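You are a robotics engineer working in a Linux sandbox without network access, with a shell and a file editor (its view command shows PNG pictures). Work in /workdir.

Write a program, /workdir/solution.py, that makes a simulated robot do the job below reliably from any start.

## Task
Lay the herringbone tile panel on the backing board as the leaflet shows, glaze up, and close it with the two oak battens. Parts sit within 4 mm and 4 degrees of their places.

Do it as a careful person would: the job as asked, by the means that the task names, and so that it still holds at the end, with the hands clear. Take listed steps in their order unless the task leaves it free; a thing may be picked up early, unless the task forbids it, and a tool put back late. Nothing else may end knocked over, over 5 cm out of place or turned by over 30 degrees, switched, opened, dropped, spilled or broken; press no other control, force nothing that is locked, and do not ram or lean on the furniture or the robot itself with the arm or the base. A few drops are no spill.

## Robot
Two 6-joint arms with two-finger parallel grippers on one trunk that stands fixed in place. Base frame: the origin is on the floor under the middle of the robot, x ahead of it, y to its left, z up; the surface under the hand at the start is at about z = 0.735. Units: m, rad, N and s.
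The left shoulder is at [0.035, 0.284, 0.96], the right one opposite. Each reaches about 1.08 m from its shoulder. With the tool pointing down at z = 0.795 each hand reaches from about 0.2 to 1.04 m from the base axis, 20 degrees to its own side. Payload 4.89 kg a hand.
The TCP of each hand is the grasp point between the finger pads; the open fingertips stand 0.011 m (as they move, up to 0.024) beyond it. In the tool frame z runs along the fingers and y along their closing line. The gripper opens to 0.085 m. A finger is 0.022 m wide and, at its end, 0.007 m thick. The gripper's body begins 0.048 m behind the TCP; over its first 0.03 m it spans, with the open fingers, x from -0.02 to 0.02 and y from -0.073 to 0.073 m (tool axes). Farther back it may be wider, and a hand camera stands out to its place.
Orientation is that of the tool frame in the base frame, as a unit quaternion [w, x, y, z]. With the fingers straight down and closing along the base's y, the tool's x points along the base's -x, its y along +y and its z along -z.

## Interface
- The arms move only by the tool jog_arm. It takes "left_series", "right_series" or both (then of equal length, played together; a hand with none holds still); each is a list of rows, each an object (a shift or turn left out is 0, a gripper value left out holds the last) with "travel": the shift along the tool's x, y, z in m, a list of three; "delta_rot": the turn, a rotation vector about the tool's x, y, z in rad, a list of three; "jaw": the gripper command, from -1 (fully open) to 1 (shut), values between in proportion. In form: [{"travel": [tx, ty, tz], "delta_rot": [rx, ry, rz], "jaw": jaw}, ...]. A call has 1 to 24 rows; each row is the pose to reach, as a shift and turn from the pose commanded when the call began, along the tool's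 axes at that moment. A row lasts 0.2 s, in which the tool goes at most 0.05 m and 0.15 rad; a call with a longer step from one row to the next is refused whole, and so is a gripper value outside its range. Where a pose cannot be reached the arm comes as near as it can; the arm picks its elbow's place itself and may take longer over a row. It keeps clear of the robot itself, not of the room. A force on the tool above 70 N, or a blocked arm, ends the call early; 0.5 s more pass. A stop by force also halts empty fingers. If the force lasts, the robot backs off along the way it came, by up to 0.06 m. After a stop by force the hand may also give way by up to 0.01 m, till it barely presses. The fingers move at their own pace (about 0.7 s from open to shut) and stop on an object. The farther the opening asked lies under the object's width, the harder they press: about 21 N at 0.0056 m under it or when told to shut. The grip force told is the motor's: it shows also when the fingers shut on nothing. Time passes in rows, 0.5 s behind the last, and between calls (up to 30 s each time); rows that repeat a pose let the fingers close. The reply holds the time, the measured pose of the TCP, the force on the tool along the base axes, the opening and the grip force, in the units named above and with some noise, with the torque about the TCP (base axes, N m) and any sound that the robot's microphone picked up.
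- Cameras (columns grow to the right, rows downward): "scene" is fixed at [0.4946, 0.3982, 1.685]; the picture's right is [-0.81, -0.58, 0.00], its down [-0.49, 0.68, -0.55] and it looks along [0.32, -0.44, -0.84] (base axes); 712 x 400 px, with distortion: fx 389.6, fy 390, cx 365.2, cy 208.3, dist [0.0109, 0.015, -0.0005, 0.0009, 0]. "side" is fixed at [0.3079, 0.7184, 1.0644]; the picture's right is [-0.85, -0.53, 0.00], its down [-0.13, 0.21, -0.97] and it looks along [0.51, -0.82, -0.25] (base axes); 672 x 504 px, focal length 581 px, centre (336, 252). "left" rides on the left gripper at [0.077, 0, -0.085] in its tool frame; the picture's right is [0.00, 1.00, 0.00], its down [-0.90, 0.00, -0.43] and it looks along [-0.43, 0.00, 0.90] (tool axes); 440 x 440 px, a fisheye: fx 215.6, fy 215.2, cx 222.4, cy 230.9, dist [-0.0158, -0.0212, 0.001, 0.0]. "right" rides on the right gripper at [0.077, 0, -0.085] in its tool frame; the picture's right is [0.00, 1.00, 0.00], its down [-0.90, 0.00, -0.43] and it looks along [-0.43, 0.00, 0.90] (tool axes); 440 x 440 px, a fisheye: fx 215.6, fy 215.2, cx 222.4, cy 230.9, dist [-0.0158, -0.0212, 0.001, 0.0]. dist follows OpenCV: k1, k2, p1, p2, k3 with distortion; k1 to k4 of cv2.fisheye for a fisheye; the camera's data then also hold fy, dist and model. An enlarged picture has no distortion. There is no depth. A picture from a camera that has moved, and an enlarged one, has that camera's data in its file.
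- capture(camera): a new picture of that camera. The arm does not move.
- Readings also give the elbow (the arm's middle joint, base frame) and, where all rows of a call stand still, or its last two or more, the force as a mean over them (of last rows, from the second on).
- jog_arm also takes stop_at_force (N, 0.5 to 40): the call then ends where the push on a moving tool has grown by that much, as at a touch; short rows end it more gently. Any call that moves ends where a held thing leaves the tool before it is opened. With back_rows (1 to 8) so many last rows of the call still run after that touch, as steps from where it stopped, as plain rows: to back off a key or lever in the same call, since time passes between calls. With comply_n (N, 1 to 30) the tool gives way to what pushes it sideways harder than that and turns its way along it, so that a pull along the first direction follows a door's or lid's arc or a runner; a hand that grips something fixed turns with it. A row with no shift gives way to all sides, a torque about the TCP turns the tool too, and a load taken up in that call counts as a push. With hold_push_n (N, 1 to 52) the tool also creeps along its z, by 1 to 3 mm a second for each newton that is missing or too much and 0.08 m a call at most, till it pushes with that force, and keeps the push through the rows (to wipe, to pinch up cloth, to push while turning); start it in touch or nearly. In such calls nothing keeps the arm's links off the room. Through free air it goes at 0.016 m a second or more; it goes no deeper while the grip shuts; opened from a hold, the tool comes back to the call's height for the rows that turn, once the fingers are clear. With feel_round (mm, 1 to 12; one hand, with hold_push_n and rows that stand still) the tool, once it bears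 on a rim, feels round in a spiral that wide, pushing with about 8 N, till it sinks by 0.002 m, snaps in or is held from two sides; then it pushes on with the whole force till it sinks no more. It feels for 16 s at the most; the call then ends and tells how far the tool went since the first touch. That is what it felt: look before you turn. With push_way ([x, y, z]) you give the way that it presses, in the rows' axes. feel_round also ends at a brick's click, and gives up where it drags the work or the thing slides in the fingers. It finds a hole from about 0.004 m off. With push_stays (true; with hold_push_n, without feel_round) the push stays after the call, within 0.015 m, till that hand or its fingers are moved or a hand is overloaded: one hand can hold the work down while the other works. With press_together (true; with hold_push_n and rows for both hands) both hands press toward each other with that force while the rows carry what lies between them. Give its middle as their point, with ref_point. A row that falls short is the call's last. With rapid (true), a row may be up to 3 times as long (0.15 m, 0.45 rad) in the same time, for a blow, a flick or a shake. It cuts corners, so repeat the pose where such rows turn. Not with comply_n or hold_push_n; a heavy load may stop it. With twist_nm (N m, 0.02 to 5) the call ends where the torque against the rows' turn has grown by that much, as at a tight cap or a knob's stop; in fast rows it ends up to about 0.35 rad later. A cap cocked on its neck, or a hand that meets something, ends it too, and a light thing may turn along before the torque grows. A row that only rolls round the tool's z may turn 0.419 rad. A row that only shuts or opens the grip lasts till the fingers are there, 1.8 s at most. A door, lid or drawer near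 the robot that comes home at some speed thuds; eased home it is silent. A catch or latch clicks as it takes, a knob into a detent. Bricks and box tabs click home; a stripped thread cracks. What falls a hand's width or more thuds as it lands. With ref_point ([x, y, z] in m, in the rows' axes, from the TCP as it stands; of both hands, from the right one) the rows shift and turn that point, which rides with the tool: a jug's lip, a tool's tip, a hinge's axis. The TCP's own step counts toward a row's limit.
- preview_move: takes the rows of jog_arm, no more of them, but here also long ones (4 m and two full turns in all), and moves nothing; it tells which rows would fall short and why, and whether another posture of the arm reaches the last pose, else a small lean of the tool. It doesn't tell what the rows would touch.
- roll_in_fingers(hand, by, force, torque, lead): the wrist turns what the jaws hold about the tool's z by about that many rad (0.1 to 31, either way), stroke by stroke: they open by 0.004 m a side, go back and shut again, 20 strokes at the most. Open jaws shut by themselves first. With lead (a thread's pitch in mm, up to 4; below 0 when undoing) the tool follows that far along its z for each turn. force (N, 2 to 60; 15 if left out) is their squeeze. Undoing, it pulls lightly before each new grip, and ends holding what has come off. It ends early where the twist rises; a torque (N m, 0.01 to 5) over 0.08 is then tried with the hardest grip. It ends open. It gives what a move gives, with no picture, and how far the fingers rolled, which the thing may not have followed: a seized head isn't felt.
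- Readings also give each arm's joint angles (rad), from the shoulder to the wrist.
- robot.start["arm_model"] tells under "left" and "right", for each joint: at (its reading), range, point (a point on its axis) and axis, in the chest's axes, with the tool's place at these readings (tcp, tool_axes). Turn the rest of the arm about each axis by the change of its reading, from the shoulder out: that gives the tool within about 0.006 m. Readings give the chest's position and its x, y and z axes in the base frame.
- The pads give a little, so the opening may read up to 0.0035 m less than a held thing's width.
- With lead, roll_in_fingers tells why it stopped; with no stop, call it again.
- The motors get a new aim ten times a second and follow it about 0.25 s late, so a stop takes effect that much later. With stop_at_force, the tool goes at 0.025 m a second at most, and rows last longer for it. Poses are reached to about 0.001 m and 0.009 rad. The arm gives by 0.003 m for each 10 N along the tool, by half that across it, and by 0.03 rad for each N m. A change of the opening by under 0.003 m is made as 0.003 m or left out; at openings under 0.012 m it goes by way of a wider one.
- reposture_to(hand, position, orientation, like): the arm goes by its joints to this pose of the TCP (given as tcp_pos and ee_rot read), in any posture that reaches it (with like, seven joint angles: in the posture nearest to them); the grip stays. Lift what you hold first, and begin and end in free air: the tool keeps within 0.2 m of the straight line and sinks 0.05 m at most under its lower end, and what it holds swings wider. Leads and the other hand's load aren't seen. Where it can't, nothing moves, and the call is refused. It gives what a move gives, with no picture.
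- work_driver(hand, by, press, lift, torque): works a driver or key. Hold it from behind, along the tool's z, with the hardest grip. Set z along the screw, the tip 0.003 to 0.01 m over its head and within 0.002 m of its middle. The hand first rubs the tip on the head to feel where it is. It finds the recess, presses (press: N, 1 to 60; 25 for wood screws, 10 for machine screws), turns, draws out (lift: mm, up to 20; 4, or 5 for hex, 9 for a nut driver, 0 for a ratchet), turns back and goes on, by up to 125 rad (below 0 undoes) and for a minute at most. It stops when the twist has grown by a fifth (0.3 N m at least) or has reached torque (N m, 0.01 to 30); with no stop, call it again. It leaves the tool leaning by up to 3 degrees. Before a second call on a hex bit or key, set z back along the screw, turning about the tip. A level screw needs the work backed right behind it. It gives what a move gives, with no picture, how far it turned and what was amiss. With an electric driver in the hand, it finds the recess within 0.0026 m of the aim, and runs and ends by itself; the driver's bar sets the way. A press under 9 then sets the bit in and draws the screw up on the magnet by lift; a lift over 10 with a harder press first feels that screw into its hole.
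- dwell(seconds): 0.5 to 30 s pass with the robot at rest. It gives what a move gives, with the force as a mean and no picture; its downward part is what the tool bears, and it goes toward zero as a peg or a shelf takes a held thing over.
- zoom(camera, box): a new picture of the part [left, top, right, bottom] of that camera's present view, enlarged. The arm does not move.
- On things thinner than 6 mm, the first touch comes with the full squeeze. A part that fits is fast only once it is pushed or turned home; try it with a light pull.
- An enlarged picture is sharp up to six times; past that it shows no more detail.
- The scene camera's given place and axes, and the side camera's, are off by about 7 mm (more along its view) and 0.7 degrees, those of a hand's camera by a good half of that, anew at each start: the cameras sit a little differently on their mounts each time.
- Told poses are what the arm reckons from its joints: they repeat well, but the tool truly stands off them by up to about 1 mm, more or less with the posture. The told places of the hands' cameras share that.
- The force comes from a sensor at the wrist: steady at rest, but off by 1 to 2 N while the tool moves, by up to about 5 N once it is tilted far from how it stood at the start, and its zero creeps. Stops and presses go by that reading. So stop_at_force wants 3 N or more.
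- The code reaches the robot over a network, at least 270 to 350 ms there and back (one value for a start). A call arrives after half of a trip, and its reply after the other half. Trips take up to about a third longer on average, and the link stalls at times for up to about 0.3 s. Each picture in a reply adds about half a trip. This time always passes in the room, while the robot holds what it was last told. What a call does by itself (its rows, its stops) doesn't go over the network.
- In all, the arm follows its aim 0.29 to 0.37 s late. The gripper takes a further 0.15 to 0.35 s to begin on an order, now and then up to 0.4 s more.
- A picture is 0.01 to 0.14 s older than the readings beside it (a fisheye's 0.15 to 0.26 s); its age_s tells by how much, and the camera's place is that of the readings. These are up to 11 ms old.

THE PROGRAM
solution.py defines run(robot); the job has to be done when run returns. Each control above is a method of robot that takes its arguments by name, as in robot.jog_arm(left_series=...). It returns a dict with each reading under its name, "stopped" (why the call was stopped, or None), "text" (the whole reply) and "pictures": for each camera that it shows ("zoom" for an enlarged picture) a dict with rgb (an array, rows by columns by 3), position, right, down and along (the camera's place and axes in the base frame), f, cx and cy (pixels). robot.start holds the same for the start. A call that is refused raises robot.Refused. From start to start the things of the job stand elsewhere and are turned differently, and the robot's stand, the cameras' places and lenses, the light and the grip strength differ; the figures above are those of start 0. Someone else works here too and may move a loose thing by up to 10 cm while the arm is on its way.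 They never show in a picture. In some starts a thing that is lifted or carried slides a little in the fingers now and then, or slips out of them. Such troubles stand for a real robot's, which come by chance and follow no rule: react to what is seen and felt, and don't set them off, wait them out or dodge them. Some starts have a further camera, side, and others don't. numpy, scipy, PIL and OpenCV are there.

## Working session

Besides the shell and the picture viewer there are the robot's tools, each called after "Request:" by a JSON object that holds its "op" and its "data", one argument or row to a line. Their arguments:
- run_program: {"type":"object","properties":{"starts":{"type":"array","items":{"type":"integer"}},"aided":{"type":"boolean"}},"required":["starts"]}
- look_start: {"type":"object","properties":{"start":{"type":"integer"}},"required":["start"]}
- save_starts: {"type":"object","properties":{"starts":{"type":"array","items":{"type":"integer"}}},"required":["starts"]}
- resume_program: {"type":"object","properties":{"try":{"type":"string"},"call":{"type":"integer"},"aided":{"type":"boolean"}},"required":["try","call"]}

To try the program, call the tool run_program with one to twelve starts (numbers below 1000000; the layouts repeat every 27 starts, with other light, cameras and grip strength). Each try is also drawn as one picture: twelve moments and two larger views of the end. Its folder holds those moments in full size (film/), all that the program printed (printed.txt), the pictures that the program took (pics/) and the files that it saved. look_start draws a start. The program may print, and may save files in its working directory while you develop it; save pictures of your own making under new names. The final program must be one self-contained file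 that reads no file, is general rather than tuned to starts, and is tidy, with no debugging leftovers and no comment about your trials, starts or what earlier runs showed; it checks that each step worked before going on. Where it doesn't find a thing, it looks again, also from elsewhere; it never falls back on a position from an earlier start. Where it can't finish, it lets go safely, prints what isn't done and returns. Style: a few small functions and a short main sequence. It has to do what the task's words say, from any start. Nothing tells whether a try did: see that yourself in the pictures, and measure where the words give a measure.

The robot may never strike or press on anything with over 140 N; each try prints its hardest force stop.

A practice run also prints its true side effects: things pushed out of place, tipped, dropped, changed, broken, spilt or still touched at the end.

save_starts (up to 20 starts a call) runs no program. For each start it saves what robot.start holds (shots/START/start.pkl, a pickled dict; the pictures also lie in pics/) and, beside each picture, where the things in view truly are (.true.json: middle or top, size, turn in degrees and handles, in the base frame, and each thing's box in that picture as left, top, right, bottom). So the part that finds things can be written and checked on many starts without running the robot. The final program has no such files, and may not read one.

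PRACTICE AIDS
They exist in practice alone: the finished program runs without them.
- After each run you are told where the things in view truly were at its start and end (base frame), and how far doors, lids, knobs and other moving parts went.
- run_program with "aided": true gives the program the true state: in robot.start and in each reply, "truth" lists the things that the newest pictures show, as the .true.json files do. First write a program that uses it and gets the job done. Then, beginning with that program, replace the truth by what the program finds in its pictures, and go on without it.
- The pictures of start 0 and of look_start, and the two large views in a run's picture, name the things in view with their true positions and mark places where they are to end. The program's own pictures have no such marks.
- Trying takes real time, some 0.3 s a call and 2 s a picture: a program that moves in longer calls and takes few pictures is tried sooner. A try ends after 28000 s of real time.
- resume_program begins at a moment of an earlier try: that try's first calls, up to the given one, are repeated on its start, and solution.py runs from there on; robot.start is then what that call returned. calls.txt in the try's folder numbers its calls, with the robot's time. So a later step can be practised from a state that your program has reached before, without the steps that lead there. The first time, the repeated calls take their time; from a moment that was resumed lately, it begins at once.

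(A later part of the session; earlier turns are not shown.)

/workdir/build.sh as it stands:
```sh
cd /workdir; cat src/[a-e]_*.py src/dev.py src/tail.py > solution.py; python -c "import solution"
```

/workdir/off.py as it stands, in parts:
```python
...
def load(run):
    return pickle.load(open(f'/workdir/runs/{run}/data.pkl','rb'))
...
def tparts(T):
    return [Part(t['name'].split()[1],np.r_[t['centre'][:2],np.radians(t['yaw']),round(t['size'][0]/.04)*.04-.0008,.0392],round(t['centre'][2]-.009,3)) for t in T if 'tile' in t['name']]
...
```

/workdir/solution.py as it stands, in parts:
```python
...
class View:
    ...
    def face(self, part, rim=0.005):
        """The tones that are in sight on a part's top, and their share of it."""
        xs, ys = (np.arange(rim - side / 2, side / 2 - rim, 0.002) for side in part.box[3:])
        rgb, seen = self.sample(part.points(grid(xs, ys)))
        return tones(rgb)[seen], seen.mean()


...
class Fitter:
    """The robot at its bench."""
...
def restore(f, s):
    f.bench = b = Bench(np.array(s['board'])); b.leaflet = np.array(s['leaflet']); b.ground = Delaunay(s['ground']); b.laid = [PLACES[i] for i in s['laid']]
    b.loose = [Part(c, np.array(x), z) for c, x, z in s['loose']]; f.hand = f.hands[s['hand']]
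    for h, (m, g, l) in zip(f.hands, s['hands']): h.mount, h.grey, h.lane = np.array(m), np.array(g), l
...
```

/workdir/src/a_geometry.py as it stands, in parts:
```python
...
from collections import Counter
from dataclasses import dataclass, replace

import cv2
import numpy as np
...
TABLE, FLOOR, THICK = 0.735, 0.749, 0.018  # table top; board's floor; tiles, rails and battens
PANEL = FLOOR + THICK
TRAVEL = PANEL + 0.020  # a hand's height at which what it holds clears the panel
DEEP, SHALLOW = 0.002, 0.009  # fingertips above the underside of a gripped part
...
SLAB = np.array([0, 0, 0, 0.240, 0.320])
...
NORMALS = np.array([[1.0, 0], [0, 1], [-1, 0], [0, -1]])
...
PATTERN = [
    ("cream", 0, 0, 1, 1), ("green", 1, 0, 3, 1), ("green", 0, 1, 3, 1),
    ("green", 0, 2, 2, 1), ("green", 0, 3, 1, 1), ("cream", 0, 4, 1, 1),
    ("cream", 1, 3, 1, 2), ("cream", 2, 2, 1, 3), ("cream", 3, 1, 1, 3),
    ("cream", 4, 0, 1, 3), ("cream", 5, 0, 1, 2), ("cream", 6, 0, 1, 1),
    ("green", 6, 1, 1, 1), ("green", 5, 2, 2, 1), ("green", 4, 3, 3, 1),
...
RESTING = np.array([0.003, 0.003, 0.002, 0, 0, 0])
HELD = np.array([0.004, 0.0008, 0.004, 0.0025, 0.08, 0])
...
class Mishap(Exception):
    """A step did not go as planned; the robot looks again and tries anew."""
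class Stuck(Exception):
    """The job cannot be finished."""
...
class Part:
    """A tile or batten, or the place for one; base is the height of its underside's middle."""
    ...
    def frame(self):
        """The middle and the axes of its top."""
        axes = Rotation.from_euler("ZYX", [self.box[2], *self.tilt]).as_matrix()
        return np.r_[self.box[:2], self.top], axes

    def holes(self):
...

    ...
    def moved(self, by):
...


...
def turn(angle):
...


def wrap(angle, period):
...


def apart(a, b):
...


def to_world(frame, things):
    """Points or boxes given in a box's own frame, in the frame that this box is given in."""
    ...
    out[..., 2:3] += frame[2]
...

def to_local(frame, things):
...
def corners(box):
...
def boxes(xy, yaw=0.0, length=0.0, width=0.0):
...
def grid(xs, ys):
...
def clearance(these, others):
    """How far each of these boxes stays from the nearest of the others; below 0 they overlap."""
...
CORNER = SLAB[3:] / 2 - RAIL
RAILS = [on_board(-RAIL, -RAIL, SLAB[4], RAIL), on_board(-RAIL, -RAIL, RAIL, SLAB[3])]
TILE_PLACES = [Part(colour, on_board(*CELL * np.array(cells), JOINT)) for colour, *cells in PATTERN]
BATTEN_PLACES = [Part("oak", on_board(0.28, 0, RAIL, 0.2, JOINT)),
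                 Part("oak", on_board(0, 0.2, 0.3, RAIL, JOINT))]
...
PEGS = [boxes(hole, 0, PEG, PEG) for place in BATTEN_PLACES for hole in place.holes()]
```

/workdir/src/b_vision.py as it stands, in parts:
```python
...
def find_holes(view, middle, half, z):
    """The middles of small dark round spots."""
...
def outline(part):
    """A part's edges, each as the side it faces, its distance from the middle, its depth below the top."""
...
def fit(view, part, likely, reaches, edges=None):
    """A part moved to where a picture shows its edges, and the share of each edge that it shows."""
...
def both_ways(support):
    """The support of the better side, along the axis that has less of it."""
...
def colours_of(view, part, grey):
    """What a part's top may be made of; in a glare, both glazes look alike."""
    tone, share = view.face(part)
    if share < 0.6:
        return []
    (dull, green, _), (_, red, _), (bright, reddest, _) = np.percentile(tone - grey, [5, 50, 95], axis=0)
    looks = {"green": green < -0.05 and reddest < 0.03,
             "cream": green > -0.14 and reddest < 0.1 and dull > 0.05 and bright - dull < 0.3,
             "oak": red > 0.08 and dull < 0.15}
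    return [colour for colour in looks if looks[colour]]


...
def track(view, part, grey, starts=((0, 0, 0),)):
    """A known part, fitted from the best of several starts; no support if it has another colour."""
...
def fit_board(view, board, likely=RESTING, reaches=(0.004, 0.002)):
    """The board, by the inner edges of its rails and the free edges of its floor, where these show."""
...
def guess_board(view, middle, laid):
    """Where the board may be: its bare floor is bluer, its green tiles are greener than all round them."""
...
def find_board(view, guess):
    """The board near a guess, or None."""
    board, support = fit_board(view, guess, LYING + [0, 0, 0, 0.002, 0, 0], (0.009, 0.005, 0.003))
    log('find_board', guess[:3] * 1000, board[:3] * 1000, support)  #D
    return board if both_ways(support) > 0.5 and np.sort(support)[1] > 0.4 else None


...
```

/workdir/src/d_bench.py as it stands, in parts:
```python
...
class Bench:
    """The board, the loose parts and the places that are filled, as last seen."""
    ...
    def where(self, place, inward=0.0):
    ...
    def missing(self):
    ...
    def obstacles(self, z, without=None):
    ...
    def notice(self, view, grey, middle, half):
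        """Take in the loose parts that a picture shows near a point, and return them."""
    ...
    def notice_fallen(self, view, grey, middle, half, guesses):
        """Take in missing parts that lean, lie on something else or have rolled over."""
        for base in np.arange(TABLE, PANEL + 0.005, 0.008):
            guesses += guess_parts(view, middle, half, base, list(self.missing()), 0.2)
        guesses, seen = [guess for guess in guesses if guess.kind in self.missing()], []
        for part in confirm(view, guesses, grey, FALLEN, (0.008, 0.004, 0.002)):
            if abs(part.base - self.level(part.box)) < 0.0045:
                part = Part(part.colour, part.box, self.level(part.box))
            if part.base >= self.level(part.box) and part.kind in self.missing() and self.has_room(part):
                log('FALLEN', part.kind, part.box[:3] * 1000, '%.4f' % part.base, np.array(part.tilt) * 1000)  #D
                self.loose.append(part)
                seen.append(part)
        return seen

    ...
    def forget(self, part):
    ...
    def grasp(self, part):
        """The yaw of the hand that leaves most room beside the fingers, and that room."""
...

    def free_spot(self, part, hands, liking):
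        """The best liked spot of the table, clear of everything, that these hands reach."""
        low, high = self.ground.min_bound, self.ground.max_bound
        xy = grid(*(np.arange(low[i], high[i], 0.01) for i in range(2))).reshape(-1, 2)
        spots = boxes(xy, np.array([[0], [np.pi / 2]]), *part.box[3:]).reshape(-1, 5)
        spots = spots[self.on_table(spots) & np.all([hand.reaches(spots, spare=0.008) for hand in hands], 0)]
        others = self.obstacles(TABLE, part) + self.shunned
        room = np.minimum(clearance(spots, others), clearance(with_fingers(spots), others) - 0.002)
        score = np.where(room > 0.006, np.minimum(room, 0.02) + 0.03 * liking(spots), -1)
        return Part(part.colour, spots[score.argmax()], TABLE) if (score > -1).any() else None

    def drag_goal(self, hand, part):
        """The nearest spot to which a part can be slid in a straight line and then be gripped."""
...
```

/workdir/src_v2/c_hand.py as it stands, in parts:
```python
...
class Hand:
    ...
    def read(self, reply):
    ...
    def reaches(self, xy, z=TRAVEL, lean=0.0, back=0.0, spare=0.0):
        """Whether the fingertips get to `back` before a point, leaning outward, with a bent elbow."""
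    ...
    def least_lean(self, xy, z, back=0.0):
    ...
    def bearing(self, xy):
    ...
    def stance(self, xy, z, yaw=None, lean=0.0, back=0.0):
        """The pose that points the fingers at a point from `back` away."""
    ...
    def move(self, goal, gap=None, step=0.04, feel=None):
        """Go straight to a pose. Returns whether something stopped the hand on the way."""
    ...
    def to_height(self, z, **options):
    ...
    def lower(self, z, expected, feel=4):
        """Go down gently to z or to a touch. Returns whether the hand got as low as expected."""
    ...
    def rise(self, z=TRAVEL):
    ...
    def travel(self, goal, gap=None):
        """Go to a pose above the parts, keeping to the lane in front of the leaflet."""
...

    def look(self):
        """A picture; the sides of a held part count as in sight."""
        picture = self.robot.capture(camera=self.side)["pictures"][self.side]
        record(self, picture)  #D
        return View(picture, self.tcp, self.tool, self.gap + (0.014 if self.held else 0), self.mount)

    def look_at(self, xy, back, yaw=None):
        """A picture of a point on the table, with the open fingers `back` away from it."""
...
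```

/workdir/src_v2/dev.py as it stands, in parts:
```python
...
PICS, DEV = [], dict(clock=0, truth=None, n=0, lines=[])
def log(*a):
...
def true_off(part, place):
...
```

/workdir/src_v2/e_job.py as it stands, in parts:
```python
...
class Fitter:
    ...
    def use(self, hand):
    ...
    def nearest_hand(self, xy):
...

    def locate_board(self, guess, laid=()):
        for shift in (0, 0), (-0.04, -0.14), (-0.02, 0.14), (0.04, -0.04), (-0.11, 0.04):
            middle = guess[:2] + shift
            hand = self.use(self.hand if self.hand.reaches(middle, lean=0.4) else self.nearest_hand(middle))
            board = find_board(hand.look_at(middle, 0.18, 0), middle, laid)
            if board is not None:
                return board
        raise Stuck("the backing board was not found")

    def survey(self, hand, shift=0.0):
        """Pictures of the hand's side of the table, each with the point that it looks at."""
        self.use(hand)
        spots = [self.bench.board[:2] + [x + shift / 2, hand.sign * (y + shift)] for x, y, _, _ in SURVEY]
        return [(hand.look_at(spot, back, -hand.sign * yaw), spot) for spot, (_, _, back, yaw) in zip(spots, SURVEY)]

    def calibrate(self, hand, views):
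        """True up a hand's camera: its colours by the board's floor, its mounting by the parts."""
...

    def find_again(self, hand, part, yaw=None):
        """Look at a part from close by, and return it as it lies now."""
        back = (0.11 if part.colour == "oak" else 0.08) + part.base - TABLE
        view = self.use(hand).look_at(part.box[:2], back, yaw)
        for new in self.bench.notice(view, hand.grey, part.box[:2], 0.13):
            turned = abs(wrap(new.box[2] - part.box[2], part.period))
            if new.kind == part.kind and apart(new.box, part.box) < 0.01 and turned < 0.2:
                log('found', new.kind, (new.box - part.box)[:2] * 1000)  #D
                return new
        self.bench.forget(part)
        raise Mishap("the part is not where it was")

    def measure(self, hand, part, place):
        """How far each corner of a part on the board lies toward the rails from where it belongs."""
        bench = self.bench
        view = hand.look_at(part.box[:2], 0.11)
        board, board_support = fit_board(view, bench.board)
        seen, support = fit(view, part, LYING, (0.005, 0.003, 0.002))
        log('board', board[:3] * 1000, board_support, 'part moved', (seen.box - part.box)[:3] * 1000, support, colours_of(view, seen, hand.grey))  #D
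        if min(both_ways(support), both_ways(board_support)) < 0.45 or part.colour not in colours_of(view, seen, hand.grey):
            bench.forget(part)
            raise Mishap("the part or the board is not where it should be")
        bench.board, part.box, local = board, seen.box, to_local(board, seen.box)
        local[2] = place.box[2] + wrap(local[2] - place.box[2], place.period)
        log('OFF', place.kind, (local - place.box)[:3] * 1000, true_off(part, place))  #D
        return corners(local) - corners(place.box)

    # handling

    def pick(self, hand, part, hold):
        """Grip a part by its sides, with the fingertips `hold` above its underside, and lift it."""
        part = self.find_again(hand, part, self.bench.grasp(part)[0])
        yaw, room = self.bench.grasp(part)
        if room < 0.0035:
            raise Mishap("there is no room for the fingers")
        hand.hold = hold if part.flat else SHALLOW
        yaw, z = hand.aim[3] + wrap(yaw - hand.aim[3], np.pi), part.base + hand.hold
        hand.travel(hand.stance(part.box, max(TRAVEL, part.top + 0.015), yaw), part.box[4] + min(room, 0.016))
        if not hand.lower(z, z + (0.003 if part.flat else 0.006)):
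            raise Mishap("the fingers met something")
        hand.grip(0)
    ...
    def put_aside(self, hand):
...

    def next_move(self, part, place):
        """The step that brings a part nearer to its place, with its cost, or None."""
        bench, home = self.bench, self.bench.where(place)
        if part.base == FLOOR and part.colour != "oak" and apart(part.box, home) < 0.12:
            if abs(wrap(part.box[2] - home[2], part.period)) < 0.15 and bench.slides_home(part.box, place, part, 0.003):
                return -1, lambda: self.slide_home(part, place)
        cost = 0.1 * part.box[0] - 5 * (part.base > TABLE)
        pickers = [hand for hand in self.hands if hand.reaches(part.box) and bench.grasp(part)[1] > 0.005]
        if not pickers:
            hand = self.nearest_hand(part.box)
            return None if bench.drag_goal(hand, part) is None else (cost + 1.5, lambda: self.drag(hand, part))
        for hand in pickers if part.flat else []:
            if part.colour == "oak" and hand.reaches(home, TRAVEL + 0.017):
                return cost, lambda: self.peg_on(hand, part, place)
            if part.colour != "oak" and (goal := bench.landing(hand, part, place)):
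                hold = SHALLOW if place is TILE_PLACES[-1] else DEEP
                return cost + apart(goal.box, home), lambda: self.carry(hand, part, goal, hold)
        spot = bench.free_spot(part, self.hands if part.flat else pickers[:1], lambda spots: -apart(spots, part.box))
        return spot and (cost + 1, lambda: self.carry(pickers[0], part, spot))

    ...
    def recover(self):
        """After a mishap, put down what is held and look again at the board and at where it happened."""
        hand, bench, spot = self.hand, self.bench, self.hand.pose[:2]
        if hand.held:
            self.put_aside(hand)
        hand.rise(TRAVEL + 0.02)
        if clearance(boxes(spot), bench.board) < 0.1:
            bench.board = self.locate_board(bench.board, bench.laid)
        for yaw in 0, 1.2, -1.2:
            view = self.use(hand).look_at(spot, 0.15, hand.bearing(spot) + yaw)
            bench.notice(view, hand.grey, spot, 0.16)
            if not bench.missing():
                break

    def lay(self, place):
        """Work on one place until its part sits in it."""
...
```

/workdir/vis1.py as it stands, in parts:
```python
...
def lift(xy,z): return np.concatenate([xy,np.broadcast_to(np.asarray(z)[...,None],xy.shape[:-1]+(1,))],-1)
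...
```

```bash
cd /workdir && python - <<'E'
def sub(path, old, new, count=1):
    s=open(path).read()
    assert s.count(old)>=1, (path, old)
    open(path,'w').write(s.replace(old,new,count))
def swap(path, start, end, new):
    s=open(path).read(); a=s.index(start); b=s.index(end,a)
    open(path,'w').write(s[:a]+new+s[b:])
A,B,C,D,E=['src/%s.py'%n for n in ('a_geometry','b_vision','c_hand','d_bench','e_job')]
sub(B,"LYING + [0, 0, 0, 0.002, 0, 0]","LYING + [0, 0, 0, 0.004, 0, 0]")
sub(B,"dull > 0.05 and bright - dull < 0.3","dull > 0 and bright - dull < 0.4")
sub(D,'''        guesses, seen = [guess for guess in guesses if guess.kind in self.missing()], []
''','''        wood = to_world(self.board, RAILS + [place.box for place in self.laid if place.colour == "oak"])
        guesses, seen = [guess for guess in guesses if guess.kind in self.missing()
                         and (guess.colour != "oak" or clearance(boxes(guess.box), wood) > 0.008)], []
''')
sub(D,'''    def free_spot(self''','''    def push_spot(self, box, axis, widest, part):
        """The ground for the widest spread of the fingers behind a tile's outer side, in the board's frame."""
        depth, side = np.ptp(corners(box), axis=0)[[axis, 1 - axis]]
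        spreads, shifts = np.meshgrid(np.arange(0.014, widest, 0.01), np.arange(-0.011, 0.012, 0.001))
        xy = box[:2] - NORMALS[axis] * (depth / 2 + 0.014) + shifts[..., None] * NORMALS[1 - axis]
        spots = boxes(xy, axis * np.pi / 2, 0.022, spreads)
        usable = clearance(to_world(self.board, spots), self.obstacles(FLOOR, part)) > 0.002
        usable &= abs(shifts) + spreads / 2 < side / 2 - 0.001
        return spots[usable][(spreads - 4 * abs(shifts))[usable].argmax()] if usable.any() else None

    def free_spot(self''')

swap(E,'    def locate_board','    def survey','''    def locate_board(self, last, laid=()):
        for shift in (0, 0), (-0.04, -0.14), (-0.02, 0.14), (0.04, -0.04), (-0.11, 0.04):
            middle = last[:2] + shift
            hand = self.use(self.hand if self.hand.reaches(middle, lean=0.4) else self.nearest_hand(middle))
            view = hand.look_at(middle, 0.18, 0)
            board = find_board(view, last) if self.bench else None
            if board is None:
                board = find_board(view, guess_board(view, middle, laid))
            if board is not None:
                return board
        raise Stuck("the backing board was not found")

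''')
swap(E,'    def find_again','    def next_move','''    def find_again(self, hand, part, yaw=None):
        """Look at a part from close by, and return it as it lies now."""
        for back in 0.11 if part.colour == "oak" else 0.08, 0.14:
            view = self.use(hand).look_at(part.box[:2], back + part.base - TABLE, yaw)
            for new in self.bench.notice(view, hand.grey, part.box[:2], 0.13):
                turned = abs(wrap(new.box[2] - part.box[2], part.period))
                if new.kind == part.kind and apart(new.box, part.box) < 0.01 and turned < 0.2:
                    log('found', new.kind, (new.box - part.box)[:2] * 1000, back)  #D
                    return new
        self.bench.forget(part)
        raise Mishap("the part is not where it was")

    def measure(self, hand, part, place):
        """The box of a tile near its place, in the board's frame."""
        bench = self.bench
        starts = list(product((0, 0.006, -0.006), (0, 0.005, -0.005), (0, 0.08, -0.08)))
        for back, yaw in (0.11, 0), (0.15, 0.7), (0.15, -0.7):
            view = hand.look_at(part.box[:2], back, hand.bearing(part.box) + yaw)
            board, board_support = fit_board(view, bench.board, RESTING, (0.005, 0.002))
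            seen, support = track(view, part, hand.grey, starts)
            local = to_local(board, seen.box)
            outer = (NORMALS @ turn(local[2]).T).sum(1) < 0
            log('board', board[:3] * 1000, board_support, 'part moved', (seen.box - part.box)[:3] * 1000, support, colours_of(view, seen, hand.grey))  #D
            if both_ways(board_support) > 0.45 and support[outer].min() > 0.55:
                bench.board, part.box = board, seen.box
                local[2] = place.box[2] + wrap(local[2] - place.box[2], place.period)
                log('OFF', place.kind, (local - place.box)[:3] * 1000, true_off(part, place))  #D
                return local
        bench.forget(part)
        raise Mishap("the tile or the board is not where it should be")

    def in_hand(self, hand, view):
        """The held part as a picture shows it, in the hand's frame, or None."""
        held = hand.held
        part = Part(held.colour, boxes(hand.pose, hand.pose[3], *held.box[3:]), hand.pose[2] - hand.hold)
        seen, support = fit(view, part, HELD, (0.01, 0.004, 0.002), outline(part)[1:])
        if part.colour == "oak":
            hole = part.holes()[0]
            shifts = [to_local(np.r_[hole, part.box[2]], xy) for xy in find_holes(view, hole, 0.04, part.top)]
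            shifts = [shift for shift in shifts if abs(shift[1]) < 0.004]
            log('hole', np.array(shifts) * 1000, 'edges', to_local(part.box, seen.box)[:3] * 1000, (seen.base - part.base) * 1000)  #D
            support[1] = len(shifts) == 1
            seen = part.moved(np.r_[shifts[0], np.zeros(4)]) if support[1] else seen
        log('held', to_local(part.box, seen.box)[:3] * 1000, 'rise %.1f pitch %.3f' % ((seen.base - part.base) * 1000, seen.tilt[0]), support)  #D
        local = replace(seen, box=to_local(part.box, seen.box), base=seen.base - hand.pose[2])
        return local if support[1] > 0.5 else None

    # handling

    def grip(self, hand, part, hold):
        """Grip a part by its sides, with the fingertips `hold` above its underside."""
        part = self.find_again(hand, part, self.bench.grasp(part)[0])
        yaw, room = self.bench.grasp(part)
        if room < 0.0035:
            raise Mishap("there is no room for the fingers")
        hand.hold = hold if part.flat else SHALLOW
        yaw, z = hand.aim[3] + wrap(yaw - hand.aim[3], np.pi), part.base + hand.hold
        hand.travel(hand.stance(part.box, max(TRAVEL, part.top + 0.015), yaw), part.box[4] + min(room, 0.016))
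        if not hand.lower(z, z + (0.003 if part.flat else 0.006)):
            raise Mishap("the fingers met something")
        hand.grip(0)
        self.bench.forget(part)
        if abs(hand.gap - part.box[4] + 0.001) > 0.003:
            hand.grip(hand.gap + 0.006)
            raise Mishap("the fingers did not get the part")
        hand.held = part

    def line_up(self, hand, goal):
        """Bring the held part over a goal by sight. Returns how far it hangs below the fingertips."""
        hand.bring(goal.box)
        if hand.held.colour == "oak":
            return hand.hold + 0.004
        view = hand.look()
        held, box = self.in_hand(hand, view), goal.box
        if held is None and goal.base == TABLE:
            return hand.hold + 0.008
        if held is None:
            raise Mishap("the part has shifted in the fingers")
        if goal.base == FLOOR:
            box = to_world(fit_board(view, self.bench.board)[0], to_local(self.bench.board, box))
        hand.bring(box, held.box)
        return abs(held.tilt[0]) * held.box[3] / 2 - held.base

    def release(self, hand, goal):
        hand.held = None
        hand.grip(hand.gap + 0.005)
        self.bench.loose.append(goal)
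        hand.rise()

    def put(self, hand, goal):
        """Set the held part down. Held by its upper half, it is let go with the fingers above the panel."""
        for _ in range(3):
            hand.lift()
            down = goal.base + self.line_up(hand, goal)
            above_panel = hand.hold == SHALLOW and goal.base == FLOOR
            if hand.lower(*((PANEL + 0.001, PANEL + 0.004) if above_panel else (down - 0.005, down + 0.007))):
                return self.release(hand, goal)
        if goal.base == TABLE:
            self.bench.shunned.append(goal.box)
        raise Mishap("the part does not go down")

    def carry(self, hand, part, goal, hold=DEEP):
        log('CARRY', hand.side, part.kind, part.box[:3] * 1000, '->', goal.box[:3] * 1000, goal.base)  #D
        self.grip(hand, part, hold)
        self.put(hand, goal)

    def spot_nearby(self, hand, margin=0.0):
        """A free spot for the held part, with a margin on both of its sides."""
        wide = replace(hand.held, box=hand.held.box + [0, 0, 0, 0, 2 * margin])
        spot = self.bench.free_spot(wide, [hand], lambda spots: -apart(spots, hand.pose))
        if spot is None:
            raise Stuck("there is no room to put a part down")
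        return replace(spot, box=np.r_[spot.box[:3], hand.held.box[3:]])

    def roll_over(self, hand):
        """Tip the held batten over one edge, so that it drops onto its next side."""
        spot = self.spot_nearby(hand, 0.1)
        log('ROLL', spot.box[:3] * 1000)  #D
        hand.lift()
        hand.bring(spot.box)
        ahead = turn(spot.box[2])[:, 1]
        ahead *= np.sign(ahead @ (spot.box[:2] - hand.base))
        hand.travel(np.r_[hand.aim[:4], 0.92 * ahead[1], -0.92 * ahead[0]])
        if not hand.lower(TABLE + 0.008, TABLE + 0.02):
            self.bench.shunned.append(spot.box)
            raise Mishap("the batten does not go down")
        hand.to_height(hand.aim[2] + 0.003)
        hand.held = None
        hand.grip(hand.gap + 0.005)
        hand.move(hand.aim - np.r_[0.06 * hand.tool[:, 2], 0, 0, 0], step=0.005)
        self.bench.notice(hand.look_at(spot.box[:2], 0.13, hand.aim[3]), hand.grey, spot.box[:2], 0.13)

    def slide(self, hand, part, goal):
        """Press the shut fingers on a part and take it along to a goal."""
        lean = max(hand.least_lean(box, part.top) for box in (part.box, goal))
        twist = np.clip(wrap(goal[2] - part.box[2], part.period), -0.3, 0.3)
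        start = hand.stance(part.box, part.top, lean=lean)
        if lean:
            start[:3] += 0.011 * np.r_[np.cos(lean) * turn(start[3])[:, 0], np.sin(lean)]
        hand.travel(start + [0, 0, 0.018, 0, 0, 0], 0)
        if not hand.lower(start[2] - 0.008, start[2] + 0.006) or hand.pose[2] < start[2] - 0.006:
            self.bench.forget(part)
            raise Mishap("the fingers did not find the part's top")
        hand.to_height(hand.aim[2] - 0.0025)
        wanted = goal[:2] + turn(twist) @ (hand.pose[:2] - part.box[:2])
        end = np.r_[hand.aim[:2] + wanted - hand.pose[:2], hand.aim[2], hand.aim[3] + twist, turn(twist) @ hand.aim[4:]]
        hand.move(end, step=0.005, feel=15)
        part.box = np.r_[goal[:2] + hand.pose[:2] - wanted, part.box[2] + twist, part.box[3:]]
        hand.to_height(start[2] + 0.03)

    def drag(self, hand, part):
        """Slide a part that is out of reach or hemmed in to where it can be gripped."""
        log('DRAG', hand.side, part.kind, part.box[:3] * 1000)  #D
        part = self.find_again(hand, part)
        goal = self.bench.drag_goal(hand, part)
        if goal is not None:
            self.slide(hand, part, goal)
            self.bench.notice(hand.look_at(part.box[:2], 0.1), hand.grey, part.box[:2], 0.13)

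    def nudge(self, hand, box, place, axis, inward, part=None):
        """Push a tile toward one rail with the fingers' narrow sides, which also squares it."""
        bench, z = self.bench, FLOOR + 0.008
        lean = hand.least_lean(to_world(bench.board, corners(box)[:, :2].mean(0) + 0.02 * NORMALS[1 - axis]), z)
        spot = bench.push_spot(box, axis, min(0.065, 0.008 / max(lean, 0.01)), part)
        log('NUDGE', hand.side, axis, None if spot is None else spot * 1000, lean)  #D
        if spot is None:
            return False
        start, way = to_world(bench.board, spot), np.r_[turn(bench.board[2])[:, axis], np.zeros(4)]
        stroke = corners(place.box)[:, axis].min() + inward - spot[axis] - spot[3] / 2
        yaw = hand.bearing(start) + wrap(start[2] - hand.bearing(start), np.pi)
        hand.travel(hand.stance(start, TRAVEL, yaw, lean), spot[4] - 0.014)
        if not hand.lower(z, z + 0.003):
            return False
        hand.move(hand.aim + stroke * way, step=0.001, feel=5 + 0.4 * len(bench.laid))
        hand.move(hand.aim - 0.003 * way)
        return True

    def slide_home(self, part, place):
        """Bring a tile into its place and a little toward the rails, which leaves room for what follows."""
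        bench, home = self.bench, self.bench.where(place)
        for attempt in range(7):
            hand = self.use(self.hand if self.hand.reaches(home, lean=0.3) else self.nearest_hand(home))
            box = self.measure(hand, part, place)
            sticks_out = (corners(place.box) - corners(box)).max(0) - 0.0005 - 0.00015 * attempt
            if sticks_out.max() < 0 and apart(box, place.box) < 0.0034 and abs(box[2] - place.box[2]) < 0.04:
                bench.forget(part)
                return bench.laid.append(place)
            axis = sticks_out.argmax()
            if attempt and 0 < sticks_out[axis] < 0.012 and self.nudge(hand, box, place, axis, 0.0015 + 0.0002 * attempt, part):
                box[[axis, 2]] = place.box[[axis, 2]]
                part.box = to_world(bench.board, box)
            else:
                self.slide(hand, part, bench.where(place, -0.003 if sticks_out[axis] > 0.025 else 0.002))
        raise Mishap("the tile does not slide home")

    def find_pegs(self, hand, held, place):
        """Lower the held batten at spots round its place until it goes onto its pegs."""
        shifts = grid(*[np.arange(-2, 3) * 0.0013] * 2).reshape(-1, 2)
        hand.lift()
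        for shift in shifts[np.argsort(apart(shifts, np.array([-0.0002, -0.0001])))][:13]:
            hand.bring(to_world(self.bench.board, place.box + np.r_[shift - 0.0006, 0, 0, 0]), held.box)
            if hand.lower(PANEL + 0.001, PANEL + 0.004, 8):
                return True
            hand.rise()
        return False

    def press_home(self, hand, batten):
        """Press on a batten beside each of its pegs until it lies level with the tiles."""
        for force in 12, 20, 30:
            heights = []
            for hole in batten.holes():
                hand.travel(hand.stance(0.75 * hole + 0.25 * batten.box[:2], TRAVEL + 0.005, hand.aim[3]), 0)
                hand.lower(PANEL - 0.006, PANEL + 0.002, force)
                heights.append(hand.pose[2] - PANEL)
            log('PRESSED', np.array(heights) * 1000)  #D
            if np.abs(heights).max() < 0.002:
                return
        self.bench.forget(batten)
        raise Mishap("the batten does not sit on its pegs")

    def peg_on(self, hand, part, place):
        """Fit a batten. If it won't go on, the tiles along it are pushed in."""
        bench = self.bench
        log('PEG', hand.side, part.kind, part.box[:3] * 1000)  #D
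        bench.board = fit_board(self.use(hand).look_at(bench.where(place, 0.04)[:2], 0.13, 0), bench.board)[0]
        log('board', bench.board[:3] * 1000)  #D
        self.grip(hand, part, SHALLOW)
        held = self.in_hand(hand, hand.look())
        if held is None:
            return self.roll_over(hand)
        if not self.find_pegs(hand, held, place):
            self.put(hand, self.spot_nearby(hand))
            for tile in TILE_PLACES:
                if clearance(tile.box, place.box) < 0.002 and np.ptp(corners(tile.box)[:, 0]):
                    axis = int(place is BATTEN_PLACES[0])
                    self.nudge(hand, tile.box - np.r_[0.004 * NORMALS[axis], 0, 0, 0], tile, axis, 0.0015)
            raise Mishap("the batten does not go onto its pegs")
        batten = Part("oak", bench.where(place))
        self.release(hand, batten)
        self.press_home(hand, batten)
        bench.forget(batten)
        bench.laid.append(place)

    # deciding

''')
sub(E," and np.ptp(corners(tile.box)[:, 0])","")
sub(E,"self.put_aside(hand)","self.put(hand, self.spot_nearby(hand))")
sub(A,"from dataclasses import dataclass, replace\n","from dataclasses import dataclass, replace\nfrom itertools import product\n")
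sub(C,'''    def look(self):''','''    def lift(self):
        """Raise the held part clear of the panel and of where it lay."""
        self.rise(max(TRAVEL + self.hold - DEEP + 0.005 * (self.held.colour == "oak"), self.aim[2] + 0.015))

    def bring(self, goal, held=np.zeros(3)):
        """Take the held part, whose box in the hand's frame is given, level to a box."""
        yaw = self.aim[3] + wrap(goal[2] - self.aim[3], np.pi)
        x, y, yaw = to_world(np.r_[goal[:2], yaw if abs(yaw) < 2 else wrap(yaw, np.pi)], to_local(held, np.zeros(3)))
        self.travel(np.array([x, y, self.aim[2], yaw, 0, 0]))

    def look(self):''')
E
sh build.sh; python - <<'E'
import sys; sys.path.insert(0,'/workdir')
from off import *
# where the fingers would go for nudges
b=Bench(np.r_[.85,-.095,0,SLAB[3:]])
for place in TILE_PLACES:
    out=[]
    for axis in 0,1:
        box=place.box-np.r_[.002,.002,0,0,0]; s=b.push_spot(box,axis,.065,None)
        out.append(None if s is None else (round((s[1-axis]-box[1-axis])*1000),round(s[4]*1000)))
    print(PATTERN[len(b.laid)],out); b.laid.append(place)
print([ (to_local(np.r_[CORNER,np.pi],p[:2])*1000).round(1) for p in PEGS])
E
```

```text
('cream', 0, 0, 1, 1) [(0, 34), (0, 34)]
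('green', 1, 0, 3, 1) [(0, 64), (0, 34)]
('green', 0, 1, 3, 1) [(0, 64), (0, 34)]
('green', 0, 2, 2, 1) [(0, 64), (0, 34)]
('green', 0, 3, 1, 1) [(0, 34), (0, 34)]
('cream', 0, 4, 1, 1) [(1, 34), (0, 34)]
('cream', 1, 3, 1, 2) [(-2, 24), (0, 64)]
('cream', 2, 2, 1, 3) [(0, 34), (0, 64)]
('cream', 3, 1, 1, 3) [(0, 34), (0, 64)]
('cream', 4, 0, 1, 3) [(0, 34), (0, 64)]
('cream', 5, 0, 1, 2) [(0, 34), (0, 64)]
('cream', 6, 0, 1, 1) [(0, 34), (6, 14)]
('green', 6, 1, 1, 1) [(0, 34), (0, 34)]
('green', 5, 2, 2, 1) [(0, 64), (0, 34)]
('green', 4, 3, 3, 1) [(0, 64), (0, 34)]
('green', 3, 4, 3, 1) [(0, 64), (0, 34)]
('cream', 6, 4, 1, 1) [(-7, 14), (-2, 14)]
[array([170., 290.]), array([ 30., 290.]), array([210. , 255.2]), array([210. ,  44.8])]
```

```bash
cd /workdir && python - <<'E'
def sub(path, old, new, count=1):
    s=open(path).read()
    assert s.count(old)>=1, (path, old)
    open(path,'w').write(s.replace(old,new,count))
A,B,C,D,E=['src/%s.py'%n for n in ('a_geometry','b_vision','c_hand','d_bench','e_job')]
sub(D,"side / 2 - 0.001","side / 2 - 0.003")
sub(E,'''        lean = hand.least_lean(to_world(bench.board, corners(box)[:, :2].mean(0) + 0.02 * NORMALS[1 - axis]), z)
''','''        face = place.box[:2].copy()
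        face[axis] = corners(place.box)[:, axis].min()
        lean = hand.least_lean(to_world(bench.board, face), z)
''')
sub(E,"stroke = corners(place.box)[:, axis].min() + inward","stroke = face[axis] + inward")
E
cat > resume.py <<'E'
# python resume.py RUN PLACE [clear] : builds solution.py that, when resumed, starts at that place; prints the call number
import sys,pickle,os
os.system('sh build.sh'); s=pickle.load(open(f'runs/{sys.argv[1]}/data.pkl','rb'))['snaps'][int(sys.argv[2])]
if len(sys.argv)>3: s['loose']=[]
open('solution.py','a').write(f'\n_ts = Fitter.take_stock\nFitter.take_stock = lambda f: restore(f, {s!r}) if f.hand.robot.start["clock"] > 50 else _ts(f)\n'); print('call',s['call'])
E
python resume.py 014_start102 18 clear; sed -n '1330,1340p' runs/014_start102/calls.txt | cut -c1-150; cat t4.py
```

```text
call 1235
1330 2418.4 s capture
1331 2422.2 s jog_arm
1332 2422.5 s capture
1333 2428.3 s jog_arm
1334 2428.7 s capture
1335 2436.0 s jog_arm
1336 2436.4 s capture
1337 2441.7 s jog_arm
1338 2442.0 s capture
1339 2443.8 s jog_arm
1340 2444.1 s capture
from off import *
class R: start=pickle.load(open('shots/0/start.pkl','rb'))
for k in map(int,sys.argv[1:]):
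    D=load(f'010_start{k}'); P=D['pics']; T=tparts(D['truth0']); V=[view(p,np.zeros(6)) for p in P]
    f=Fitter(R); f.bench=b=Bench(find_board(V[0],np.r_[.84,-.08],[])); t=time.time()
    for h,idx in zip(f.hands,(range(1,8),range(8,15))):
        vs=[(V[i],V[i].tcp[:2]) for i in idx]; f.calibrate(h,vs)
        for v,s in vs: b.notice(v,h.grey,s,.22)
    err=np.array([(p.box-t.box)[:2]*1000 for t in T for p in b.loose if apart(t.box,p.box)<.02 and p.kind==t.kind])
    print(k,b.board[:3]*1000,len(b.loose),b.missing(),len(err),'err',err.mean(0),err.std(0),abs(err).max(0),'%.0fs'%(time.time()-t),flush=True)
```

```bash
cd /workdir && cat > t4.py <<'E'
from off import *
class R: start=pickle.load(open('shots/0/start.pkl','rb'))
for run in sys.argv[1:]:
    D=load(run); P=D['pics']; T=tparts(D['truth0'] or []); V=[view(p,np.zeros(6)) for p in P[:24]]
    n=7 if run.startswith('010') else 9
    first=next(i for i,p in enumerate(P) if p['side']=='left')-n
    board=find_board(V[0],guess_board(V[0],V[0].tcp[:2],[]))
    if board is None: print('no board in first view',DEV['lines'][-1]); board=D['stock'][0]
    f=Fitter(R); f.bench=b=Bench(board); t=time.time()
    for h,idx in zip(f.hands,(range(first,first+n),range(first+n,first+2*n))):
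        vs=[(V[i],V[i].tcp[:2]) for i in idx]; f.calibrate(h,vs)
        for v,s in vs: b.notice(v,h.grey,s,.22)
    err=np.array([(p.box-t.box)[:2]*1000 for t in T for p in b.loose if apart(t.box,p.box)<.02 and p.kind==t.kind]or[[0,0]])
    print(run,board[:3]*1000,b.board[:3]*1000,len(b.loose),b.missing(),len(err),'err',err.mean(0),err.std(0),abs(err).max(0),'%.0fs'%(time.time()-t),flush=True)
E
export OMP_NUM_THREADS=1; (python t4.py 010_start{0,1,2,3,4} 014_start100 014_start101 &  python t4.py 010_start{5,6,7,8} 014_start102 014_start103; wait)
```

```text
010_start5 [848.2 -42.9  -0.9] [850.  -45.5   4. ] 18 Counter({('green', 4): 1}) 16 err [-0.1 -0.1] [0.3 0.7] [0.7 1.4] 31s
010_start0 [848.3 -89.4  -1.8] [849.9 -95.3  -1.4] 19 Counter() 16 err [0.3 0.2] [1.1 0.6] [2.1 1.3] 32s
010_start6 [850.2 -47.7   5.7] [850.3 -43.4   1.4] 19 Counter() 16 err [-0.  -0.6] [0.4 1.4] [1.  2.4] 31s
010_start1 [844.7  50.7  -0. ] [850.4  55.8  -0.2] 19 Counter() 16 err [-0.5 -0.3] [1.3 0.4] [2. 1.] 31s
010_start7 [852.5  79.4   2.4] [849.2  85.5  -1.6] 18 Counter({('green', 4): 1}) 16 err [-0.2  0.9] [1.1 1.1] [1.7 2.3] 34s
010_start2 [853.2 -43.4   4. ] [849.  -44.9   1.4] 19 Counter() 16 err [0.3 0.3] [1.2 0.9] [1.9 1.8] 34s
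010_start8 [ 850.9 -142.3   -3.2] [ 849.7 -144.1    0.5] 19 Counter() 16 err [-0.1 -0.6] [0.7 0.8] [1.6 1.7] 35s
010_start3 [852.6 -96.1   1.8] [850.3 -94.6  -1.8] 19 Counter() 16 err [ 0.8 -0.1] [0.7 0.3] [1.8 0.6] 34s
010_start4 [844.4 -46.   -1.8] [850.6 -43.4  -2. ] 19 Counter() 16 err [0.8 0.4] [0.6 0.9] [1.6 1.9] 33s
014_start102 [ 850.7 -144.7    0.8] [ 850.4 -145.3   -2.7] 19 Counter() 16 err [ 0.6 -1. ] [0.4 0.7] [1.1 2.3] 42s
014_start100 [848.3 -48.6   6.8] [849.5 -45.2   1.6] 19 Counter() 16 err [-0.3 -0.6] [0.5 0.7] [1.2 2.2] 42s
014_start103 [852.7 -91.9  -0.1] [848.9 -94.   -0.3] 19 Counter() 16 err [0.  0.1] [0.8 0.6] [1.4 1.3] 44s
014_start101 [843.6 -47.6  -1.1] [850.3 -45.   -0.5] 19 Counter() 16 err [-0.1  0. ] [1.2 0.5] [1.6 1.2] 37s
```

Request:
{"op": "resume_program", "data": {
  "try": "014_start102",
  "call": 1336
}}

```text
start 102: the program ran to its end; ended at 3754 s after 595 calls; force stops 0; side effects: none; picture: runs/015_start102/film.png
truly, at the start (base frame, m): long cream tile middle [0.666, 0.057, 0.744], turned 5.0 degrees; long cream tile middle [0.69, -0.367, 0.744], turned 1.0 degrees; long cream tile middle [0.666, 0.131, 0.744], turned -10.0 degrees; long green tile middle [0.681, -0.427, 0.744], turned -4.0 degrees; long green tile middle [0.665, 0.205, 0.744], turned -3.0 degrees; long green tile middle [0.589, -0.552, 0.744], turned 79.0 degrees; long green tile middle [0.821, 0.076, 0.744], turned 4.0 degrees; short cream tile middle [0.701, -0.51, 0.744], turned 74.0 degrees; short cream tile middle [0.844, 0.147, 0.744], turned -3.0 degrees; short green tile middle [0.88, -0.374, 0.744], turned -12.0 degrees; short green tile middle [0.785, 0.217, 0.744], turned -12.0 degrees; square cream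 tile middle [1.022, -0.468, 0.744], turned -96.0 degrees; square cream tile middle [1.028, -0.385, 0.744], turned 19.0 degrees; square cream tile middle [0.793, -0.443, 0.744], turned -60.0 degrees; square cream tile middle [0.94, 0.132, 0.744], turned 94.0 degrees; square green tile middle [0.92, -0.472, 0.744], turned 151.0 degrees
truly, at the end (base frame, m): long cream tile middle [0.754, -0.098, 0.758], turned -4.0 degrees; long cream tile middle [0.828, -0.183, 0.758], turned -4.0 degrees; long cream tile middle [0.791, -0.141, 0.758], turned -4.0 degrees; long green tile middle [0.745, -0.219, 0.758], turned -93.0 degrees; long green tile middle [0.836, -0.064, 0.758], turned -94.0 degrees; long green tile middle [0.873, -0.106, 0.758], turned 86.0 degrees; long green tile middle [0.707, -0.176, 0.758], turned -92.0 degrees; short cream tile middle [0.737, -0.058, 0.758], turned -4.0 degrees; short cream tile middle [0.845, -0.225, 0.758], turned -4.0 degrees; short green tile middle [0.784, -0.24, 0.758], turned -93.0 degrees; short green tile middle [0.798, -0.042, 0.758], turned -94.0 degrees; square cream tile middle [0.862, -0.266, 0.758], turned 176.0 degrees; square cream tile middle [0.703, -0.256, 0.758], turned -3.0 degrees; square cream tile middle [0.878, -0.027, 0.758], turned -94.0 degrees; square cream tile middle [0.719, -0.017, 0.758], turned 86.0 degrees; square green tile middle [0.76, -0.019, 0.758], turned 176.0 degrees
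Not done, as a part could not be brought to its place. Still to lay: oak 30 cm
Counter({' the part slipped out of the fingers': 3, ' the batten does not sit on its pegs': 1, ' the part does not go down': 1, ' the batten does not go onto its pegs': 1})
```

```bash
ls /workdir/runs | tail -3
```

```text
014_start102
014_start103
015_start102
```

```bash
cd /workdir && grep -v "  mv\|  pic" runs/015_start102/log.txt | cut -c1-170 | head -90
```

```text
   0.0 c0 PLACE 18 ('oak', 30)
   0.0 c0 SEARCH ('oak', 30) 0
2470.7 c20 FALLEN ('oak', 30) [ 667.1 -129.2 1590.1] 0.7350 [0. 0.]
2470.7 c20 PEG right ('oak', 30) [ 667.5 -129.3 1591.3]
2492.6 c22 board [ 851.3 -144.8    2.4]
2496.6 c24 found ('oak', 30) [-0.3  0.4] 0.11
2506.3 c28 hole [] edges [ 0.1  0.3 -3.5] -5.922413987581088
2506.3 c28 held [ 0.1  0.3 -3.5] rise -5.9 pitch -0.005 [0.6 0.  0.6]
2506.3 c28 ROLL [669.1 145.7   0. ]
2528.7 c37 FALLEN ('oak', 30) [668.3 154.3   4.5] 0.7350 [0. 0.]
2528.7 c37 PEG right ('oak', 30) [668.3 154.3   4.5]
2535.4 c39 board [ 850.9 -145.4    1. ]
2540.7 c42 found ('oak', 30) [-1.5 -0. ] 0.11
2550.0 c46 hole [] edges [ 0.  -1.4 -4.3] -5.345496939708538
2550.0 c46 held [ 0.  -1.4 -4.3] rise -5.3 pitch -0.014 [0.6 0.  0.6]
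2550.0 c46 ROLL [669.1 155.7   0. ]
2571.0 c55 FALLEN ('oak', 30) [673.6 163.4   8.1] 0.7414 [  74.4 -440.1]
2571.0 c55 CARRY right ('oak', 30) [673.6 163.4   8.1] -> [669.1 165.7   0. ] 0.735
2576.1 c57 FALLEN ('oak', 30) [667.9 163.3   3.8] 0.7350 [0. 0.]
2576.1 c57 found ('oak', 30) [-5.7 -0.1] 0.11
2601.3 c65 PEG right ('oak', 30) [669.1 165.7   0. ]
2604.8 c67 board [ 851.1 -144.9    2.9]
2608.9 c69 found ('oak', 30) [ 0.9 -1.1] 0.11
2619.4 c73 hole [] edges [-0.  -1.5  0.5] -5.345152221380323
2619.4 c73 held [-0.  -1.5  0.5] rise -5.3 pitch 0.007 [0.6 0.  0.5]
2619.4 c73 ROLL [669.1 165.7   0. ]
2639.5 c82 FALLEN ('oak', 30) [673.  174.9   9.1] 0.7350 [0. 0.]
2639.5 c82 PEG right ('oak', 30) [673.  174.9   9.1]
2645.7 c84 board [ 851.2 -144.6    5.4]
2648.8 c86 found ('oak', 30) [-3.3 -0. ] 0.11
2658.3 c90 hole [] edges [-0.  -1.2 -0.1] -5.839768982736415
2658.3 c90 held [-0.  -1.2 -0.1] rise -5.8 pitch 0.001 [0.6 0.  0.5]
2658.3 c90 ROLL [669.1 175.7   0. ]
2678.5 c99 FALLEN ('oak', 30) [673.  184.6   5.3] 0.7404 [  61.5 -364.8]
2678.5 c99 CARRY right ('oak', 30) [673.  184.6   5.3] -> [669.1 185.7   0. ] 0.735
2683.6 c101 FALLEN ('oak', 30) [669.1 184.7   1.6] 0.7350 [0. 0.]
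2683.6 c101 found ('oak', 30) [-3.9  0.1] 0.11
2708.9 c109 PEG right ('oak', 30) [669.1 185.7   0. ]
2711.7 c111 board [ 851.  -145.3    2.9]
2715.1 c113 found ('oak', 30) [ 0.2 -1.8] 0.11
2724.5 c117 hole [] edges [ 0.  -1.5 -0.5] -6.2099787515609295
2724.5 c117 held [ 0.  -1.5 -0.5] rise -6.2 pitch -0.005 [0.6 0.  0.6]
2724.5 c117 ROLL [669.1 185.7   0. ]
2745.2 c126 FALLEN ('oak', 30) [669.7 194.6   0.6] 0.7350 [0. 0.]
2745.2 c126 PEG right ('oak', 30) [669.7 194.6   0.6]
2753.1 c129 board [ 851.  -145.     2.2]
2757.3 c131 found ('oak', 30) [-0.5  0.3] 0.11
2767.6 c135 hole [] edges [ 0.  -1.6  1.6] -5.951749520185734
2767.6 c135 held [ 0.  -1.6  1.6] rise -6.0 pitch 0.005 [0.6 0.  0.5]
2767.6 c135 ROLL [669.1 195.7   0. ]
2787.3 c144 FALLEN ('oak', 30) [669.6 203.6  -0.2] 0.7350 [0. 0.]
2787.3 c144 PEG right ('oak', 30) [669.6 203.6  -0.2]
2794.4 c146 board [ 851.1 -145.2    3. ]
2797.8 c148 found ('oak', 30) [-0.3  0.1] 0.11
2807.2 c152 hole [] edges [-0.1 -1.7 -1.2] -5.667711216652993
2807.2 c152 held [-0.1 -1.7 -1.2] rise -5.7 pitch 0.005 [0.6 0.  0.6]
2807.2 c152 ROLL [669.1 195.7   0. ]
2827.1 c161 FALLEN ('oak', 30) [668.5 204.9  -7.6] 0.7350 [0. 0.]
2827.1 c161 PEG right ('oak', 30) [668.5 204.9  -7.6]
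2833.8 c163 board [ 850.9 -145.1    1.8]
2837.1 c165 found ('oak', 30) [0.2 0.2] 0.11
2846.5 c169 hole [] edges [ 0.1 -1.5  4.7] -6.162062463986762
2846.5 c169 held [ 0.1 -1.5  4.7] rise -6.2 pitch 0.008 [0.6 0.  0.5]
2846.5 c169 ROLL [669.1 195.7   0. ]
2867.2 c178 FALLEN ('oak', 30) [670.8 204.3   7.5] 0.7350 [0. 0.]
2867.2 c178 PEG right ('oak', 30) [670.8 204.3   7.5]
2874.2 c180 board [ 851.2 -144.7    4.6]
2877.5 c182 found ('oak', 30) [-2.1  0.4] 0.11
2886.9 c186 hole [] edges [-0.1 -1.5 -0.8] -5.5897091595917825
2886.9 c186 held [-0.1 -1.5 -0.8] rise -5.6 pitch 0.005 [0.6 0.  0.6]
2886.9 c186 ROLL [669.1 195.7   0. ]
2906.9 c195 FALLEN ('oak', 30) [668.9 205.    0.8] 0.7350 [0. 0.]
2906.9 c195 PEG right ('oak', 30) [668.9 205.    0.8]
2913.5 c197 board [ 851.3 -144.6    4.6]
2916.8 c199 found ('oak', 30) [-0.4  0. ] 0.11
2926.2 c203 hole [] edges [-0.1 -1.6  0.2] -6.17380784587962
2926.2 c203 held [-0.1 -1.6  0.2] rise -6.2 pitch 0.011 [0.6 0.  0.5]
2926.2 c203 ROLL [669.1 195.7   0. ]
2946.1 c212 FALLEN ('oak', 30) [669.3 204.4   5.5] 0.7350 [0. 0.]
2946.1 c212 PEG right ('oak', 30) [669.3 204.4   5.5]
2952.2 c214 board [ 851.2 -145.4    0.8]
2955.5 c216 found ('oak', 30) [-1.   0.3] 0.11
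2964.6 c220 hole [] edges [-0.2 -1.6 -2.3] -5.755502941346746
2964.6 c220 held [-0.2 -1.6 -2.3] rise -5.8 pitch 0.012 [0.6 0.  0.5]
2964.6 c220 ROLL [669.1 195.7   0. ]
2966.5 c221 MISHAP the part slipped out of the fingers
2969.9 c224 FALLEN ('oak', 30) [675.6 199.3  26.1] 0.7428 [104.  108.5]
2969.9 c224 CARRY right ('oak', 30) [675.6 199.3  26.1] -> [679.1 195.7   0. ] 0.735
2975.9 c226 FALLEN ('oak', 30) [668.3 202.6   6.7] 0.7350 [0. 0.]
2975.9 c226 found ('oak', 30) [-7.2  3.3] 0.11
```

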